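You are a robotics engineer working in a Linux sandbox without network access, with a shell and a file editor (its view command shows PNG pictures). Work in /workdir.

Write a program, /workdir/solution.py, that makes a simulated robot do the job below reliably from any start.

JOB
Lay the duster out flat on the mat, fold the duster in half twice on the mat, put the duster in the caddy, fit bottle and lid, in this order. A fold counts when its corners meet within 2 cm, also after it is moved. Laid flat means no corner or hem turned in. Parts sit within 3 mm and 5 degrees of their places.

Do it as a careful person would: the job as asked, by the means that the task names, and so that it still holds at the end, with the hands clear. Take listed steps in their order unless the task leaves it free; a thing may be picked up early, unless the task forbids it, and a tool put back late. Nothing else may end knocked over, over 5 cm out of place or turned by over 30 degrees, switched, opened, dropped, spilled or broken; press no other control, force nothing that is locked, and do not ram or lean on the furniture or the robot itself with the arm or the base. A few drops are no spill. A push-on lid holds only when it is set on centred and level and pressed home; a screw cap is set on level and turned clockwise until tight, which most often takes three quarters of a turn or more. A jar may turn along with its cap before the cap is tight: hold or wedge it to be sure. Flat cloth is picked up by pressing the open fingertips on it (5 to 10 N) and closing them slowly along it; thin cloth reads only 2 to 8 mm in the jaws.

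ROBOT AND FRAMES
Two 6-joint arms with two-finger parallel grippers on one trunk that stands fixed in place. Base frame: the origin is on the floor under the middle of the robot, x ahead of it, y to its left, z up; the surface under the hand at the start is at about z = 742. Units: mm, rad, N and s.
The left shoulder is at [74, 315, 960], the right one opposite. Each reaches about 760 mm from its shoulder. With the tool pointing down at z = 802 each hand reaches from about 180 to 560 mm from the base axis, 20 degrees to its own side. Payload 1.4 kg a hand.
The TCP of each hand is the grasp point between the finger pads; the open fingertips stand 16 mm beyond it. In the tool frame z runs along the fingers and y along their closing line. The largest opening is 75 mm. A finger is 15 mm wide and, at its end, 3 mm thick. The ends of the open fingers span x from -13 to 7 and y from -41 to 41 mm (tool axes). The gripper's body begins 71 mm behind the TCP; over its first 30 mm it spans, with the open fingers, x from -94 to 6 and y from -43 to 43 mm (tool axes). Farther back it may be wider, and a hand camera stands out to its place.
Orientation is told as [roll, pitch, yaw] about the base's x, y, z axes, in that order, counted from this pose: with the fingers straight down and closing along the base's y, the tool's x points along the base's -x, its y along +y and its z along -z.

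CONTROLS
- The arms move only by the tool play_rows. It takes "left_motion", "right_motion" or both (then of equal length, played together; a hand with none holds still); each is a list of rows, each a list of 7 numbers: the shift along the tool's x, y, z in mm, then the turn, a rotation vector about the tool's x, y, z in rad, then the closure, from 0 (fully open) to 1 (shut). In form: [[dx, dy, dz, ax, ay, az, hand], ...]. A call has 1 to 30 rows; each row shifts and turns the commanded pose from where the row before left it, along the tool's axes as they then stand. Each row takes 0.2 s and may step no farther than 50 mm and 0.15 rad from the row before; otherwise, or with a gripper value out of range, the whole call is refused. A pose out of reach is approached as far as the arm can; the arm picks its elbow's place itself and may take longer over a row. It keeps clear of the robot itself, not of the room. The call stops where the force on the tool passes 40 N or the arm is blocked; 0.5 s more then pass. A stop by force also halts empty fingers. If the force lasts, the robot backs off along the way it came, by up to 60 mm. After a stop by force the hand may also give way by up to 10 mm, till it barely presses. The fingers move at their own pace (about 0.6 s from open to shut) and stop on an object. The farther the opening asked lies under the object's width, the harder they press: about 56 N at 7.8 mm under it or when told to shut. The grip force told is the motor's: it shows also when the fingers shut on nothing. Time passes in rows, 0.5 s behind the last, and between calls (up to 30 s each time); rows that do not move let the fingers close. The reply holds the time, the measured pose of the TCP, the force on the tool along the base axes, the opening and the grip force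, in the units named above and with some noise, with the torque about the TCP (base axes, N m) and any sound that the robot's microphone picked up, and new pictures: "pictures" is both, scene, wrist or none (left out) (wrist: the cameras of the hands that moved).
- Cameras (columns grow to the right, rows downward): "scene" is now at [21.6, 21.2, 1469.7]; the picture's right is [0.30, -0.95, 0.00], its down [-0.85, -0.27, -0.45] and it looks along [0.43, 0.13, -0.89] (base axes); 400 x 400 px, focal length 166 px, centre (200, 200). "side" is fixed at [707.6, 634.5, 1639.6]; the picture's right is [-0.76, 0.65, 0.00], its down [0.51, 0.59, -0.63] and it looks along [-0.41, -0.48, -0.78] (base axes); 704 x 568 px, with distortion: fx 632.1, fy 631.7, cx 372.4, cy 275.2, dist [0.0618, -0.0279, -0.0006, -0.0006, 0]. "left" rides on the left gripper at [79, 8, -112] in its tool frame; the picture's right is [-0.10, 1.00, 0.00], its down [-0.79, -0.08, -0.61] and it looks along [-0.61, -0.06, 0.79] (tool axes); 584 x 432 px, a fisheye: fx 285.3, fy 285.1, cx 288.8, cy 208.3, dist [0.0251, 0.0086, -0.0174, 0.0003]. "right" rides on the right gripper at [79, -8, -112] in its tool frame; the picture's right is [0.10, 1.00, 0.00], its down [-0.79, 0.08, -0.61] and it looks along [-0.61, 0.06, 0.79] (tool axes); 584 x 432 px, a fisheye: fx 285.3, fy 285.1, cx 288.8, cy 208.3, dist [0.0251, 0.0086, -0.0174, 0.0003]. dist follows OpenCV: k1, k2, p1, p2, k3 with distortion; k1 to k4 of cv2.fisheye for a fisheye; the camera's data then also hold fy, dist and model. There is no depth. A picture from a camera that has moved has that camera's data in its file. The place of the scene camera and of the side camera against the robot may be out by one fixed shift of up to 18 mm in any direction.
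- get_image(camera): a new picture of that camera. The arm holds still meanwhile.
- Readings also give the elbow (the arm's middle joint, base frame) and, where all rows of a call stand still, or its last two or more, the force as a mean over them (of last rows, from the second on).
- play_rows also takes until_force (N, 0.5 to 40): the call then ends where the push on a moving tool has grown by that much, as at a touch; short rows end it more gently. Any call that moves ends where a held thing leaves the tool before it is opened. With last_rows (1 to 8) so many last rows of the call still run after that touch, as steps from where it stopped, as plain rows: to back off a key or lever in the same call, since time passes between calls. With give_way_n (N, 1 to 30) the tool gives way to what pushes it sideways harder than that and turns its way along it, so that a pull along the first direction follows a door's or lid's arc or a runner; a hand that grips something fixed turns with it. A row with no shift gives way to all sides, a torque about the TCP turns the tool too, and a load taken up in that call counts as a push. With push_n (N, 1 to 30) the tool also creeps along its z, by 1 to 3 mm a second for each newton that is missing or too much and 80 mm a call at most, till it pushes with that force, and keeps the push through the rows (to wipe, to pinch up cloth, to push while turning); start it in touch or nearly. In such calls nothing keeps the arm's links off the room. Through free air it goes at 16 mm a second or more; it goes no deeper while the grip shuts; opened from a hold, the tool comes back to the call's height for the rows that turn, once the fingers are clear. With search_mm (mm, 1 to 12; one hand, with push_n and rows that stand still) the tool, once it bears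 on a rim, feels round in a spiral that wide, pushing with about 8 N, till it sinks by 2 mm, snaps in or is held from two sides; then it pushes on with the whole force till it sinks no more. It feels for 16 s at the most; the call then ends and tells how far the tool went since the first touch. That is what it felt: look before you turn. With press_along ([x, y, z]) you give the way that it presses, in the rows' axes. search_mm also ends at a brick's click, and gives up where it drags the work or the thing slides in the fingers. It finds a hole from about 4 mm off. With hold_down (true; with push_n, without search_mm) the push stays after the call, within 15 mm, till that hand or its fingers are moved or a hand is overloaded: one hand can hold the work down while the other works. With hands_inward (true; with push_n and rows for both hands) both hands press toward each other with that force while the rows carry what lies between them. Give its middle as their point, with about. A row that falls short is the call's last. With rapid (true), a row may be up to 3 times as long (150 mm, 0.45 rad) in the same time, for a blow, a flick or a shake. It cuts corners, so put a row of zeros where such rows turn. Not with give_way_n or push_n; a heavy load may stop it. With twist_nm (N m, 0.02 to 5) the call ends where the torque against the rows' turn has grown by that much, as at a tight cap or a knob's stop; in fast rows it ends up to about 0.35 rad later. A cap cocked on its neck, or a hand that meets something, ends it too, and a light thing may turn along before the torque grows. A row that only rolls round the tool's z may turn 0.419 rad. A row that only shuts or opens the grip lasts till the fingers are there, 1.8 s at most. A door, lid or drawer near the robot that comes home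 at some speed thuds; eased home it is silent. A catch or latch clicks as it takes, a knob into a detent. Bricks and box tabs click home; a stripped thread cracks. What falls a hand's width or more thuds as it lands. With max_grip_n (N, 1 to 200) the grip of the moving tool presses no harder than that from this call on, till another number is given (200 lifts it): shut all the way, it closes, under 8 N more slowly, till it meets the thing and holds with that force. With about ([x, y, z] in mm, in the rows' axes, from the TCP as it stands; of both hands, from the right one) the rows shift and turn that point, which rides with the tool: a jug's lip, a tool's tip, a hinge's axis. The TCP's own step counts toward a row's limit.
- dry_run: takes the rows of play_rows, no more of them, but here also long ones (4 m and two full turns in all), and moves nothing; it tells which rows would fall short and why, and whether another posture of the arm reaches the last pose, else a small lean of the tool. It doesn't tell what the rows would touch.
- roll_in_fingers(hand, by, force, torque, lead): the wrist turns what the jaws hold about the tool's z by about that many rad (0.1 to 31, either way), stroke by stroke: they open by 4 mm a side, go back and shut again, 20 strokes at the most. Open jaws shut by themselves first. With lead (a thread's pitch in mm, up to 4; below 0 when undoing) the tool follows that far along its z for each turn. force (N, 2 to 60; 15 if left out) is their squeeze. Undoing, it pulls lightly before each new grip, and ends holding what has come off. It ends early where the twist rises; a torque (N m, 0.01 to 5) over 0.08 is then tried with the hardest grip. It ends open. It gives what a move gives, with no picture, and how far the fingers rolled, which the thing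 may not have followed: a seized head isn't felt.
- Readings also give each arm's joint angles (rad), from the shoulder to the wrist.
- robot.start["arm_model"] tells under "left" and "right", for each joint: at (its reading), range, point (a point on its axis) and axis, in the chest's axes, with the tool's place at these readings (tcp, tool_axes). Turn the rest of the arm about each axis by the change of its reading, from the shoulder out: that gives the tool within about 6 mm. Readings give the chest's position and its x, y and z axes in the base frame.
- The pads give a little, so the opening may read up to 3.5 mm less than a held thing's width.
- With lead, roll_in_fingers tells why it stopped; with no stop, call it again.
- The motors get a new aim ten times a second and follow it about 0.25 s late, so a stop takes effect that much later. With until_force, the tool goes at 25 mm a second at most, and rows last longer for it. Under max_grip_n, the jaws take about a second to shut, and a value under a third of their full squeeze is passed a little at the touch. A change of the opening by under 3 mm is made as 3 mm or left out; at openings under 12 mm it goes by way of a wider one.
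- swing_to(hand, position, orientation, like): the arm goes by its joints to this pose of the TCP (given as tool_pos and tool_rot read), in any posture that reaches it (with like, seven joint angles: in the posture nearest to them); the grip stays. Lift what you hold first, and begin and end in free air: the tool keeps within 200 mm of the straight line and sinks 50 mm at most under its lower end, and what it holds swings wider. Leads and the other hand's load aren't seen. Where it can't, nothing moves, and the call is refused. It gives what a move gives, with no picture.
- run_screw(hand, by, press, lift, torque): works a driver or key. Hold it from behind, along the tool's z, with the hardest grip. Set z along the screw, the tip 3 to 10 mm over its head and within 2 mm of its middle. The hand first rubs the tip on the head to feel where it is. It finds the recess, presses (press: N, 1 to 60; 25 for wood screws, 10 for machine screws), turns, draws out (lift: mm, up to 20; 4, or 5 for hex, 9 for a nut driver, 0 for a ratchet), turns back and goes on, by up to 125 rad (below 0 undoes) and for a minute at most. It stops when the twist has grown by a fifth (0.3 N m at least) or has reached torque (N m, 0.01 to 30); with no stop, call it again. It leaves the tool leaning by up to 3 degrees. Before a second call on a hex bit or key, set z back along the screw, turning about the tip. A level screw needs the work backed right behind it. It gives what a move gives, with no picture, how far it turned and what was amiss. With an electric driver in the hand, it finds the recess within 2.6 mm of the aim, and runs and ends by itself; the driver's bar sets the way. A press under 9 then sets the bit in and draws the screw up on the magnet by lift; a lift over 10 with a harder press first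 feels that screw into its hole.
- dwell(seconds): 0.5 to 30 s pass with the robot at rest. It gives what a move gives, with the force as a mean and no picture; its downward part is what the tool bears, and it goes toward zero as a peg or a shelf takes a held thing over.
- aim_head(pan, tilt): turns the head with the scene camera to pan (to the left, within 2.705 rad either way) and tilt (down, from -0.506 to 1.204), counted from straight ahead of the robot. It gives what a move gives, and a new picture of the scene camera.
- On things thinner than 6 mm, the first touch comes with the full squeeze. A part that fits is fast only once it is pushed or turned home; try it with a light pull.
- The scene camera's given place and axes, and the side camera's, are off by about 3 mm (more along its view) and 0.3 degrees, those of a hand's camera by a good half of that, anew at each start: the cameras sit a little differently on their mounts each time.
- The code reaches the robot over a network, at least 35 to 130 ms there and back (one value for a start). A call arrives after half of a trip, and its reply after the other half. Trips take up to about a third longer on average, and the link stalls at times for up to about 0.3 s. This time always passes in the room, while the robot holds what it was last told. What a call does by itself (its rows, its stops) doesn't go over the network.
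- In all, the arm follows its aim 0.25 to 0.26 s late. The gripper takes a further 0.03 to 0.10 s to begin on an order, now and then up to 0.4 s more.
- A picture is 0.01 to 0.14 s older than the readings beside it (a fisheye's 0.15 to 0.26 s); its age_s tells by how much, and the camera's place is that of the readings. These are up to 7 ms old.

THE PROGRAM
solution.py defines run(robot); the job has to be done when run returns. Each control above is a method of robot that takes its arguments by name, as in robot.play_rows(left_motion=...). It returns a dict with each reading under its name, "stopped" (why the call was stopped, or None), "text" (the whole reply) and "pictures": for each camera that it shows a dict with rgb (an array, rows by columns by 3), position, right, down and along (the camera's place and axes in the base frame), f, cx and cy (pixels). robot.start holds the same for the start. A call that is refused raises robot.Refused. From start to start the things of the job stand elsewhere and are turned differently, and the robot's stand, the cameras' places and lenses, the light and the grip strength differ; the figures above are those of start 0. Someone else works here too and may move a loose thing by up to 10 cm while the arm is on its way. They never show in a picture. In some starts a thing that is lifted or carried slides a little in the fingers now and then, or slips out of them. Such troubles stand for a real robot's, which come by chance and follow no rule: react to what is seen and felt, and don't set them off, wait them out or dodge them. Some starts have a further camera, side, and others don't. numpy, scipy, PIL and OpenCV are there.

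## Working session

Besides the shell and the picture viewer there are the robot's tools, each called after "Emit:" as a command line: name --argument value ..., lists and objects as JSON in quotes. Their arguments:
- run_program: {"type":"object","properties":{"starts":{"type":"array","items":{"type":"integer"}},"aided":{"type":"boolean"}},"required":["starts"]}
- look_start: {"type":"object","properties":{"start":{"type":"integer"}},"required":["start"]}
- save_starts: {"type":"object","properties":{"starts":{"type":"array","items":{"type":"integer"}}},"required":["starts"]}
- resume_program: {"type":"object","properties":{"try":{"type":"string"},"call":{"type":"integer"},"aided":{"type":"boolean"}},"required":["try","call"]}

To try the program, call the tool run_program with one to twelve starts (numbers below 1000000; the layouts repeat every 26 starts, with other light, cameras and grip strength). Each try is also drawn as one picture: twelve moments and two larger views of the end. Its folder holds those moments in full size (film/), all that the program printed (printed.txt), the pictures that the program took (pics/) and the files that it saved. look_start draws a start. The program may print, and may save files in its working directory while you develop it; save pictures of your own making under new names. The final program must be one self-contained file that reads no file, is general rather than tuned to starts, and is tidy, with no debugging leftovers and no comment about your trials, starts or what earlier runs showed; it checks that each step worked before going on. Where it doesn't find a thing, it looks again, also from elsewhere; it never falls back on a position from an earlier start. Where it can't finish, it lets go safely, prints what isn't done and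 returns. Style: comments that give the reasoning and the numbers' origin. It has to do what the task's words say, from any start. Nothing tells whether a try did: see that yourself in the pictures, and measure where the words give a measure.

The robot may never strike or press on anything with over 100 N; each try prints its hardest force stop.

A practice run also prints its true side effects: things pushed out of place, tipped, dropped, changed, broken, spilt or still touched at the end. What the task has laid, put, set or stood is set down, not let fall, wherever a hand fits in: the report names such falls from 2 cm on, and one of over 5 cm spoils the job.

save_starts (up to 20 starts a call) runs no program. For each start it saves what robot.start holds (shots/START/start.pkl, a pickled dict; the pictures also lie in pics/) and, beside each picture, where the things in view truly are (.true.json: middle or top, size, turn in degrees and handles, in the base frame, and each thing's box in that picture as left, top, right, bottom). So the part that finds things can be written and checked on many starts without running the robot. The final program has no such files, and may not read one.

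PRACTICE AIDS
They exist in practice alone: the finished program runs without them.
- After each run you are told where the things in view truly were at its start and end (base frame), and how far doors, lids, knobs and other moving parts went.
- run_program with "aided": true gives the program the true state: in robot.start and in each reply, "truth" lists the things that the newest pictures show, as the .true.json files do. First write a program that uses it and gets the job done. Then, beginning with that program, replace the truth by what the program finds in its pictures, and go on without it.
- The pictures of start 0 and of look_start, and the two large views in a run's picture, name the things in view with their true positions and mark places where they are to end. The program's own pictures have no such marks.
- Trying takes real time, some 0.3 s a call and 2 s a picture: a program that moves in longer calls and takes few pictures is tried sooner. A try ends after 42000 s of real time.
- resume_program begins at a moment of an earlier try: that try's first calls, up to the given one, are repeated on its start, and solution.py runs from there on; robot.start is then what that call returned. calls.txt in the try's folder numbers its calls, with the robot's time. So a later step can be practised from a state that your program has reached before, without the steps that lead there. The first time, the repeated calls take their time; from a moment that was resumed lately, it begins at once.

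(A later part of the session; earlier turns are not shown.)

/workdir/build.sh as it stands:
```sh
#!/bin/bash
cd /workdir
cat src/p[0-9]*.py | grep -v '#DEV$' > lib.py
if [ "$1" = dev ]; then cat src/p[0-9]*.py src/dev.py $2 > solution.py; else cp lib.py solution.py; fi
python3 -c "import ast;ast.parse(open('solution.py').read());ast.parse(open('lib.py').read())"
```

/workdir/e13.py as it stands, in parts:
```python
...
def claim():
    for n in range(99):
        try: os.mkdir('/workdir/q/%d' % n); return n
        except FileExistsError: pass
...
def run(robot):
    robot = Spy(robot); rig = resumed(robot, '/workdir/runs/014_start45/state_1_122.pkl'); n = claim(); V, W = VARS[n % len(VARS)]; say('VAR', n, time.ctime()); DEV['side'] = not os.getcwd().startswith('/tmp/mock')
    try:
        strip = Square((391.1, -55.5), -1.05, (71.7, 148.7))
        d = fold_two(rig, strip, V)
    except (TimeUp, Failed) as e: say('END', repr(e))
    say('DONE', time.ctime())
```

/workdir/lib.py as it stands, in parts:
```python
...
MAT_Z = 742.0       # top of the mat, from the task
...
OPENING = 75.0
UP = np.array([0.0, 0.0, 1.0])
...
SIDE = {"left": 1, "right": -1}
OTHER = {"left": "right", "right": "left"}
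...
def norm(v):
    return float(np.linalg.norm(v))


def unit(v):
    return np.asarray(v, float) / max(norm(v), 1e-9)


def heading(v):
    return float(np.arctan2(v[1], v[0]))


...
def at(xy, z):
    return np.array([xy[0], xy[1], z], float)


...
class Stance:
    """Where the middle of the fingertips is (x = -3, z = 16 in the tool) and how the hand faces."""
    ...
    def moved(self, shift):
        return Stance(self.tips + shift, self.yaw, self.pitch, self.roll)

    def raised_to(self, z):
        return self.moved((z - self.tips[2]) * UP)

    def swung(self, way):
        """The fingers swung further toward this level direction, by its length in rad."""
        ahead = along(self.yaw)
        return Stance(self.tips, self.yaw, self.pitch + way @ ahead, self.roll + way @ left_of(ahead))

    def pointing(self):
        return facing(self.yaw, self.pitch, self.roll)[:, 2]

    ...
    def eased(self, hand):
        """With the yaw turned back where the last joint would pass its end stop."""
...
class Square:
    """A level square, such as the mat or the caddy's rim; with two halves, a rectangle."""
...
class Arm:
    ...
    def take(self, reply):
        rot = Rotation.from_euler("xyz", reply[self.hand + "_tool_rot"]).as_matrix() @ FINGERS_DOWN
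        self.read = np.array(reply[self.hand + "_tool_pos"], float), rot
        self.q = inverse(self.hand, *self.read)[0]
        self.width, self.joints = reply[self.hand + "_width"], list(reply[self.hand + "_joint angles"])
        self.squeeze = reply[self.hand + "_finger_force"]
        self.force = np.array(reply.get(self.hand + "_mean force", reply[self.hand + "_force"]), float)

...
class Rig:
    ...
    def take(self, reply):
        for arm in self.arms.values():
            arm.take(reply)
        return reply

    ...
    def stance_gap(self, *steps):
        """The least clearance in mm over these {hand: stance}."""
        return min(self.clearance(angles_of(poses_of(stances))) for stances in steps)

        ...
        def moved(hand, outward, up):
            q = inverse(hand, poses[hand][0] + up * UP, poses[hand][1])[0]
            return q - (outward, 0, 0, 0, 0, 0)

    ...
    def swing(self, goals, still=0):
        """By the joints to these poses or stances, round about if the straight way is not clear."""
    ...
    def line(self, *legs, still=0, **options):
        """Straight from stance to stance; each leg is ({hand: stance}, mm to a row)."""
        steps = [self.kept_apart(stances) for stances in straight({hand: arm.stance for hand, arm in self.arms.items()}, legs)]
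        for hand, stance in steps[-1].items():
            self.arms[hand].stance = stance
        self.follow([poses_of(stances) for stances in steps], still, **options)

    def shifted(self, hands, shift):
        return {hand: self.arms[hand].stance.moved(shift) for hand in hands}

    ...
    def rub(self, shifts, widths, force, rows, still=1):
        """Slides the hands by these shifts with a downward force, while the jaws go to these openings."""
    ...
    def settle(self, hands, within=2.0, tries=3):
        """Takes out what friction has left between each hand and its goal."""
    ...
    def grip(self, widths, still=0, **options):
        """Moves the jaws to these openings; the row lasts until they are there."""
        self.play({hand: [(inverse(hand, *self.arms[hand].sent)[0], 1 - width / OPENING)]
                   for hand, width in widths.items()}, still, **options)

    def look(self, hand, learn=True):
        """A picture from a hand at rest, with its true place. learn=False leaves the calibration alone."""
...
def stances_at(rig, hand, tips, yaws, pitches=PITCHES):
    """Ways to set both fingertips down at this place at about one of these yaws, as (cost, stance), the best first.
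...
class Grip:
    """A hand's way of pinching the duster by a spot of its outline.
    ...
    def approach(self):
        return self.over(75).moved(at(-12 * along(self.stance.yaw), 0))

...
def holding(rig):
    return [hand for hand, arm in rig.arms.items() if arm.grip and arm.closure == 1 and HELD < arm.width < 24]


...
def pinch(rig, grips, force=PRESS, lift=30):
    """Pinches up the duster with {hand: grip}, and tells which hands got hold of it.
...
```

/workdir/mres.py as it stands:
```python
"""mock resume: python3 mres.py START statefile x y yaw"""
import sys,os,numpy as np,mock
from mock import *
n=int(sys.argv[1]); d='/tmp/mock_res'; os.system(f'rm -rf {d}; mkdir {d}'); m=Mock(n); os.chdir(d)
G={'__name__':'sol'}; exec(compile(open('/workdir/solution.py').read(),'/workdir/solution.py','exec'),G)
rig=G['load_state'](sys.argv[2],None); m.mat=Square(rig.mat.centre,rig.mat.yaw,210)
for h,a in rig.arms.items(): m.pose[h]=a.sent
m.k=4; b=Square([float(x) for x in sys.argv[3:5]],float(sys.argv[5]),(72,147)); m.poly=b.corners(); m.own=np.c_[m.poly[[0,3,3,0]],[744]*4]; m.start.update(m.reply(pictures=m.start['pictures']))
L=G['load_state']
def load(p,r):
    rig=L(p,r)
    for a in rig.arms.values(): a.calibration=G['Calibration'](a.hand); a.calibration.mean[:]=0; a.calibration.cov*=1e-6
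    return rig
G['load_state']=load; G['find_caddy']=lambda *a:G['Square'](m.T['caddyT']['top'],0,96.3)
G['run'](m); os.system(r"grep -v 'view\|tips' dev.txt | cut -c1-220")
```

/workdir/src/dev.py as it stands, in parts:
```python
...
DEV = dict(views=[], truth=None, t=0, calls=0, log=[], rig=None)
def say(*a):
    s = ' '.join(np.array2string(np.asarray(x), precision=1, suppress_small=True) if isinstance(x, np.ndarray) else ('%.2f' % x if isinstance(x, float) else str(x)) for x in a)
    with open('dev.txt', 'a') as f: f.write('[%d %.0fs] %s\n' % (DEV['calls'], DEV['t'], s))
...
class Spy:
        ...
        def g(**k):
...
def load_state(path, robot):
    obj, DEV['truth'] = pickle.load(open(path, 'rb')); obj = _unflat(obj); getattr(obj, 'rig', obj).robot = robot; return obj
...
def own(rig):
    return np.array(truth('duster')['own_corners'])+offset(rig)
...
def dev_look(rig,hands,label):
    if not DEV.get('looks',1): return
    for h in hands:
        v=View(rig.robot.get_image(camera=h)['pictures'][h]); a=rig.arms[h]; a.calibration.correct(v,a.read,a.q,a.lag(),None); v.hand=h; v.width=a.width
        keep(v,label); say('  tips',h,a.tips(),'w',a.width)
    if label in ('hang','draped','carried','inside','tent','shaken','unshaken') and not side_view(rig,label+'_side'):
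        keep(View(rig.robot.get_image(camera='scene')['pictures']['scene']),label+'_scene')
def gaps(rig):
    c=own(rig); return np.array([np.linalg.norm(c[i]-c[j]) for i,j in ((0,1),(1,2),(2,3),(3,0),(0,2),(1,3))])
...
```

```bash
cd /workdir && cat > e14.py <<'EOF'
def claim():
    for n in range(99):
        try: os.mkdir('/workdir/q/%d' % n); return n
        except FileExistsError: pass
def resumed(robot, path):
    rig = load_state(path, robot); rig.take(robot.start); DEV['rig'] = rig; DEV['t'] = robot.start['t']; DEV['limit'] = DEV['t']+170; DEV['excess'] = DEV['stray'] = 20
    DEV['side'] = not os.getcwd().startswith('/tmp/mock'); return rig
def fold_two(rig, strip, V):
    cl = 'left' if strip.axes[0][1] > 0 else 'right'; op = OTHER[cl]; A, B = rig.arms[cl], rig.arms[op]
    w = strip.axes[0]; u = -strip.axes[1]*np.sign(strip.axes[1][0])*V['far']; P0 = strip.centre-strip.half[1]*u-strip.half[0]*w; W = 2*strip.half[0]
    place = lambda s, l, z: at(P0+s*u+l*w, MAT_Z+z)
    ids = np.argsort(own(rig)[:, :2] @ u)
    def tell(label, hands=(), side=True):
        dev_look(rig, hands, 'tent' if side else 'near'); loc = lambda c: np.c_[(c[..., :2]-P0) @ u, (c[..., :2]-P0) @ w, c[..., 2]-MAT_Z].round().astype(int).tolist()
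        say('AT', label, 'moving', ids[:2].tolist(), loc(own(rig)[ids[:2]]), 'static', loc(own(rig)[ids[2:]]), 'A', loc(A.tips()[None]), 'B', loc(B.tips()[None]), 'w', A.width, B.width, 'max', gaps(rig).max())
    diag, over = unit(u+w), unit(u-w)
    B.closure = 1-V['bite']/OPENING; watch = Stance(place(-25, -25, 85), heading(diag), .6)
    if V['A'] == 'lip':
        st = stances_at(rig, cl, place(17, W-8, 7), [heading(u), heading(-u)])[0][1]; A.closure = 1-40/OPENING; A.grip = g = Grip(None, st, 40, np.zeros(2), 0)
        rig.swing({cl: g.over(40), op: watch}, still=1); rig.look(cl); rig.line(({cl: g.over(0)}, 12), still=1); rig.settle([cl], tries=2); tell('down', [cl], False)
        rig.rub({cl: np.zeros(3)}, {cl: 0.}, 0, 5, still=2)
    else:
        st = stances_at(rig, cl, place(V['Ain'], W-12, 0), [heading(-w)], [.6])[0][1]; g = Grip(None, st, V['Abite'], np.zeros(2), 0)
        rig.swing({op: watch, cl: g.approach()}); pinch(rig, {cl: g}, lift=12)
    if cl not in holding(rig): say('no hold', A.width); return
    base = A.stance.raised_to(MAT_Z)
    for s, h in V['lifts']:
        rig.line(({cl: base.moved(at(s*over, h))}, 14), still=2); tell('lift %d %d' % (s, h), [op])
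    P = own(rig)[ids[:2]].mean(0); hem = unit(A.tips()+10*UP-P); yaw = heading(hem); down = unit(hem*hem[2]-UP)
    tips = P+V['from']*hem+V['deep']*down; tips[2] = max(tips[2], MAT_Z+8); st = Stance(tips, yaw, V['pitch']); B.grip = g = Grip(None, st, V['bite'], np.zeros(2), 0)
    say('gapB', rig.stance_gap({op: st}), 'slope', float(np.arcsin(hem[2])))
    rig.line(({op: g.over(55)}, 20), still=2); tell('above', [op], False); rig.line(({op: st}, 12), still=1); rig.settle([op], tries=1); tell('astride', [op], False)
    rig.rub({op: np.zeros(3)}, {op: 0.}, 0, 5, still=2); tell('shut', [op])
    if op not in holding(rig): return
    lb, la = V['from'], V['from']+norm(A.tips()-B.tips())-3; lag = V['lagA']; a0 = A.stance
    def both(s, z, swing):
        pa = a0.pitch
        return {op: Stance(place(s, lb, z), heading(w), V['pitch2']).swung(-swing*u).eased(op), cl: Stance(place(s-lag*(s > 200), min(la, W-10), z), a0.yaw, pa).swung(-swing*u).eased(cl)}
    rig.line((both(105, 90, 0), 14), still=3); tell('up', [op])
    rig.line((both(170, 95, .2), 16), (both(220, 65, .4), 14), still=3); tell('over', [op])
    c = own(rig); off = (c[ids[:2]].mean(0)-B.tips()); target = c[ids[2:]].mean(0); depth = off @ -B.stance.pointing()
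    lb = (target[:2]-P0) @ w+np.sqrt(max(off @ off-V['deep']**2, 0)); end = (target[:2]-P0) @ u-V['deep']; la = W; say('END', float(end), float(lb), 'off', off)
    rig.line((both(end-18, 32, .5), 12), (both(end, 14, .5), 8), still=2); rig.settle([op], tries=1); tell('laid', [op])
    rig.grip(dict.fromkeys(SIDE, 24), still=2); tell('open', [op], False)
    rig.line((rig.shifted(SIDE, at(38*u, 0)), 8), (rig.shifted(SIDE, at(30*u, 80)), 30), still=2); tell('free', SIDE)
    for a in rig.arms.values(): a.grip = None
P = dict(far=1, A='lip', Ain=16, Abite=40, bite=56, lifts=[(50, 70), (95, 100), (120, 108)], deep=18, pitch=.7, pitch2=.45, lagA=0); P['from'] = 35
VARS = [P, {**P, 'A': 'T', 'lagA': 15, 'lifts': [(45, 60), (85, 90), (110, 98)]}]
def run(robot):
    robot = Spy(robot); rig = resumed(robot, '/workdir/runs/014_start45/state_1_122.pkl'); n = claim(); V = VARS[n % len(VARS)]; say('VAR', n, time.ctime())
    try: fold_two(rig, Square((391.1, -55.5), -1.05, (71.7, 148.7)), V)
    except (TimeUp, Failed) as e: say('END', repr(e))
EOF
./build.sh dev e14.py; rm -rf q; mkdir q; for i in 0 1; do python3 mres.py 19 /workdir/runs/014_start45/state_1_122.pkl 391 -55 -1.05 2>&1 | tail -16 | cut -c1-200; done; rm -rf q; mkdir q
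```

```text
[0 0s] VAR 0 Tue Dec 29 10:41:45 2026
[6 7s] AT down moving [2, 1] [[-1, 0, 2], [-1, 0, 2]] static [[293, 0, 2], [293, 0, 2]] A [[9, 139, 5]] B [[-30, -21, 82]] w 40.00 56.00 max 294.00
[10 11s] AT lift 50 70 moving [2, 1] [[-1, 0, 2], [-1, 0, 2]] static [[293, 0, 2], [293, 0, 2]] A [[53, 99, 74]] B [[-30, -21, 82]] w 4.60 56.00 max 294.00
[13 13s] AT lift 95 100 moving [2, 1] [[-1, 0, 2], [-1, 0, 2]] static [[293, 0, 2], [293, 0, 2]] A [[85, 68, 103]] B [[-30, -21, 82]] w 4.60 56.00 max 294.00
[16 15s] AT lift 120 108 moving [2, 1] [[-1, 0, 2], [-1, 0, 2]] static [[293, 0, 2], [293, 0, 2]] A [[97, 50, 112]] B [[-30, -21, 82]] w 4.60 56.00 max 294.00
[16 15s] gapB 9.59 slope 0.83
[18 17s] AT above moving [2, 1] [[-1, 0, 2], [-1, 0, 2]] static [[293, 0, 2], [293, 0, 2]] A [[97, 50, 112]] B [[9, 5, 67]] w 4.60 56.00 max 294.00
[21 20s] AT astride moving [2, 1] [[-1, 0, 2], [-1, 0, 2]] static [[293, 0, 2], [293, 0, 2]] A [[97, 50, 112]] B [[26, 19, 25]] w 4.60 56.00 max 294.00
[24 22s] AT shut moving [2, 1] [[-1, 0, 2], [-1, 0, 2]] static [[293, 0, 2], [293, 0, 2]] A [[97, 50, 112]] B [[26, 19, 25]] w 4.60 4.60 max 294.04
[27 26s] AT up moving [2, 1] [[87, 15, 79], [87, 15, 79]] static [[293, 0, 2], [293, 0, 2]] A [[105, 134, 86]] B [[104, 40, 102]] w 4.60 4.60 max 220.61
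[30 31s] AT over moving [2, 1] [[211, 16, 41], [211, 16, 41]] static [[293, 0, 2], [293, 0, 2]] A [[222, 133, 68]] B [[221, 41, 64]] w 4.60 4.60 max 92.44
[30 31s] END 275.44 30.42 off [ -3.4  26.4 -23.4]
[30 31s] END Failed('the right hand cannot get there')
[0 0s] VAR 1 Tue Dec 29 10:41:48 2026
[6 9s] PINCH right Spot [535.6 -36.3 744. ] q 0.00 angle 0.00 own 1 127.85 bite 40 draw 0.00 cost 0.00 yaw 94 pitch 0.60 shift [0. 0. 0.] err [-26.4 -22.4 -39.9] F [0. 0. 0.]
[8 12s] lifted [4.6]
[11 15s] AT lift 45 60 moving [2, 1] [[-1, 0, 2], [-1, 0, 2]] static [[293, 0, 2], [293, 0, 2]] A [[46, 94, 64]] B [[-30, -21, 82]] w 4.60 56.00 max 294.00
[14 16s] AT lift 85 90 moving [2, 1] [[-1, 0, 2], [-1, 0, 2]] static [[293, 0, 2], [293, 0, 2]] A [[75, 66, 94]] B [[-30, -21, 82]] w 4.60 56.00 max 294.00
[17 18s] AT lift 110 98 moving [2, 1] [[-1, 0, 2], [-1, 0, 2]] static [[293, 0, 2], [293, 0, 2]] A [[93, 48, 101]] B [[-30, -21, 82]] w 4.60 56.00 max 294.00
[17 18s] gapB 29.04 slope 0.81
[19 20s] AT above moving [2, 1] [[-1, 0, 2], [-1, 0, 2]] static [[293, 0, 2], [293, 0, 2]] A [[93, 48, 101]] B [[9, 5, 66]] w 4.60 56.00 max 294.00
[22 23s] AT astride moving [2, 1] [[-1, 0, 2], [-1, 0, 2]] static [[293, 0, 2], [293, 0, 2]] A [[93, 48, 101]] B [[26, 19, 24]] w 4.60 56.00 max 294.00
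[25 25s] AT shut moving [2, 1] [[-1, 0, 2], [-1, 0, 2]] static [[293, 0, 2], [293, 0, 2]] A [[93, 48, 101]] B [[26, 19, 24]] w 4.60 4.60 max 294.04
[28 29s] AT up moving [2, 1] [[88, 16, 82], [88, 16, 82]] static [[293, 0, 2], [293, 0, 2]] A [[104, 134, 87]] B [[104, 40, 102]] w 4.60 4.60 max 220.87
[31 33s] AT over moving [2, 1] [[212, 18, 42], [212, 18, 42]] static [[293, 0, 2], [293, 0, 2]] A [[207, 133, 68]] B [[221, 41, 63]] w 4.60 4.60 max 92.92
[31 33s] END 275.44 26.61 off [ -3.   24.5 -20.8]
[35 37s] AT laid moving [2, 1] [[212, 30, -6], [212, 30, -6]] static [[293, 0, 2], [293, 0, 2]] A [[268, 130, 9]] B [[221, 53, 16]] w 4.60 4.60 max 86.70
[37 38s] AT open moving [2, 1] [[-1, 0, 2], [-1, 0, 2]] static [[293, 0, 2], [293, 0, 2]] A [[268, 130, 9]] B [[221, 53, 16]] w 24.00 24.00 max 294.00
[37 38s] END Failed('the left hand cannot get there')
```

```bash
cd /workdir; ls; wc -l src/*; cat e14.py
```

```text
av.py
build.sh
caldata.pkl
cz.py
e1.py
e10.py
e11.py
e12.py
e13.py
e14.py
e2.py
e3.py
e4.py
e5.py
e6.py
e7.py
e8.py
e9.py
ed.py
fk.py
hs.py
hv.py
hw.py
kin.py
ld.py
lib.py
lr.sh
mock.py
mont.py
mot0.py
mres.py
old
pics
q
rr.py
runs
rv.py
shots
show_truth.py
sm.py
solution.py
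src
start0
t1.py
t10.py
t11.py
t12.py
t13.py
t14.py
t15.py
t16.py
t17.py
t18.py
t19.py
t2.py
t20.py
t21.py
t22.py
t23.py
t24.py
t25.py
t26.py
t27.py
t28.py
t29.py
t3.py
t30.py
t31.py
t32.py
t33.py
t34.py
t35.py
t36.py
t37.py
t38.py
t39.py
t4.py
t40.py
t41.py
t5.py
t6.py
t7.py
t8.py
t9.py
tr.py
v
vis.py
vw.py
vw2.py
    90 src/dev.py
   263 src/p01_geometry.py
   187 src/p02_camera.py
   449 src/p03_arm.py
   125 src/p04_looking.py
   204 src/p05_parts_sight.py
   166 src/p06_cloth_sight.py
   248 src/p07_pinching.py
   372 src/p08_opening.py
   255 src/p09_folding.py
   404 src/p10_parts_work.py
    10 src/p11_main.py
  2773 total
def claim():
    for n in range(99):
        try: os.mkdir('/workdir/q/%d' % n); return n
        except FileExistsError: pass
def resumed(robot, path):
    rig = load_state(path, robot); rig.take(robot.start); DEV['rig'] = rig; DEV['t'] = robot.start['t']; DEV['limit'] = DEV['t']+170; DEV['excess'] = DEV['stray'] = 20
    DEV['side'] = not os.getcwd().startswith('/tmp/mock'); return rig
def fold_two(rig, strip, V):
    cl = 'left' if strip.axes[0][1] > 0 else 'right'; op = OTHER[cl]; A, B = rig.arms[cl], rig.arms[op]
    w = strip.axes[0]; u = -strip.axes[1]*np.sign(strip.axes[1][0])*V['far']; P0 = strip.centre-strip.half[1]*u-strip.half[0]*w; W = 2*strip.half[0]
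    place = lambda s, l, z: at(P0+s*u+l*w, MAT_Z+z)
    ids = np.argsort(own(rig)[:, :2] @ u)
    def tell(label, hands=(), side=True):
        dev_look(rig, hands, 'tent' if side else 'near'); loc = lambda c: np.c_[(c[..., :2]-P0) @ u, (c[..., :2]-P0) @ w, c[..., 2]-MAT_Z].round().astype(int).tolist()
        say('AT', label, 'moving', ids[:2].tolist(), loc(own(rig)[ids[:2]]), 'static', loc(own(rig)[ids[2:]]), 'A', loc(A.tips()[None]), 'B', loc(B.tips()[None]), 'w', A.width, B.width, 'max', gaps(rig).max())
    diag, over = unit(u+w), unit(u-w)
    B.closure = 1-V['bite']/OPENING; watch = Stance(place(-25, -25, 85), heading(diag), .6)
    if V['A'] == 'lip':
        st = stances_at(rig, cl, place(17, W-8, 7), [heading(u), heading(-u)])[0][1]; A.closure = 1-40/OPENING; A.grip = g = Grip(None, st, 40, np.zeros(2), 0)
        rig.swing({cl: g.over(40), op: watch}, still=1); rig.look(cl); rig.line(({cl: g.over(0)}, 12), still=1); rig.settle([cl], tries=2); tell('down', [cl], False)
        rig.rub({cl: np.zeros(3)}, {cl: 0.}, 0, 5, still=2)
    else:
        st = stances_at(rig, cl, place(V['Ain'], W-12, 0), [heading(-w)], [.6])[0][1]; g = Grip(None, st, V['Abite'], np.zeros(2), 0)
        rig.swing({op: watch, cl: g.approach()}); pinch(rig, {cl: g}, lift=12)
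    if cl not in holding(rig): say('no hold', A.width); return
    base = A.stance.raised_to(MAT_Z)
    for s, h in V['lifts']:
        rig.line(({cl: base.moved(at(s*over, h))}, 14), still=2); tell('lift %d %d' % (s, h), [op])
    P = own(rig)[ids[:2]].mean(0); hem = unit(A.tips()+10*UP-P); yaw = heading(hem); down = unit(hem*hem[2]-UP)
    tips = P+V['from']*hem+V['deep']*down; tips[2] = max(tips[2], MAT_Z+8); st = Stance(tips, yaw, V['pitch']); B.grip = g = Grip(None, st, V['bite'], np.zeros(2), 0)
    say('gapB', rig.stance_gap({op: st}), 'slope', float(np.arcsin(hem[2])))
    rig.line(({op: g.over(55)}, 20), still=2); tell('above', [op], False); rig.line(({op: st}, 12), still=1); rig.settle([op], tries=1); tell('astride', [op], False)
    rig.rub({op: np.zeros(3)}, {op: 0.}, 0, 5, still=2); tell('shut', [op])
    if op not in holding(rig): return
    lb, la = V['from'], V['from']+norm(A.tips()-B.tips())-3; lag = V['lagA']; a0 = A.stance
    def both(s, z, swing):
        pa = a0.pitch
        return {op: Stance(place(s, lb, z), heading(w), V['pitch2']).swung(-swing*u).eased(op), cl: Stance(place(s-lag*(s > 200), min(la, W-10), z), a0.yaw, pa).swung(-swing*u).eased(cl)}
    rig.line((both(105, 90, 0), 14), still=3); tell('up', [op])
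    rig.line((both(170, 95, .2), 16), (both(220, 65, .4), 14), still=3); tell('over', [op])
    c = own(rig); off = (c[ids[:2]].mean(0)-B.tips()); target = c[ids[2:]].mean(0); depth = off @ -B.stance.pointing()
    lb = (target[:2]-P0) @ w+np.sqrt(max(off @ off-V['deep']**2, 0)); end = (target[:2]-P0) @ u-V['deep']; la = W; say('END', float(end), float(lb), 'off', off)
    rig.line((both(end-18, 32, .5), 12), (both(end, 14, .5), 8), still=2); rig.settle([op], tries=1); tell('laid', [op])
    rig.grip(dict.fromkeys(SIDE, 24), still=2); tell('open', [op], False)
    rig.line((rig.shifted(SIDE, at(38*u, 0)), 8), (rig.shifted(SIDE, at(30*u, 80)), 30), still=2); tell('free', SIDE)
    for a in rig.arms.values(): a.grip = None
P = dict(far=1, A='lip', Ain=16, Abite=40, bite=56, lifts=[(50, 70), (95, 100), (120, 108)], deep=18, pitch=.7, pitch2=.45, lagA=0); P['from'] = 35
VARS = [P, {**P, 'A': 'T', 'lagA': 15, 'lifts': [(45, 60), (85, 90), (110, 98)]}]
def run(robot):
    robot = Spy(robot); rig = resumed(robot, '/workdir/runs/014_start45/state_1_122.pkl'); n = claim(); V = VARS[n % len(VARS)]; say('VAR', n, time.ctime())
    try: fold_two(rig, Square((391.1, -55.5), -1.05, (71.7, 148.7)), V)
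    except (TimeUp, Failed) as e: say('END', repr(e))
```

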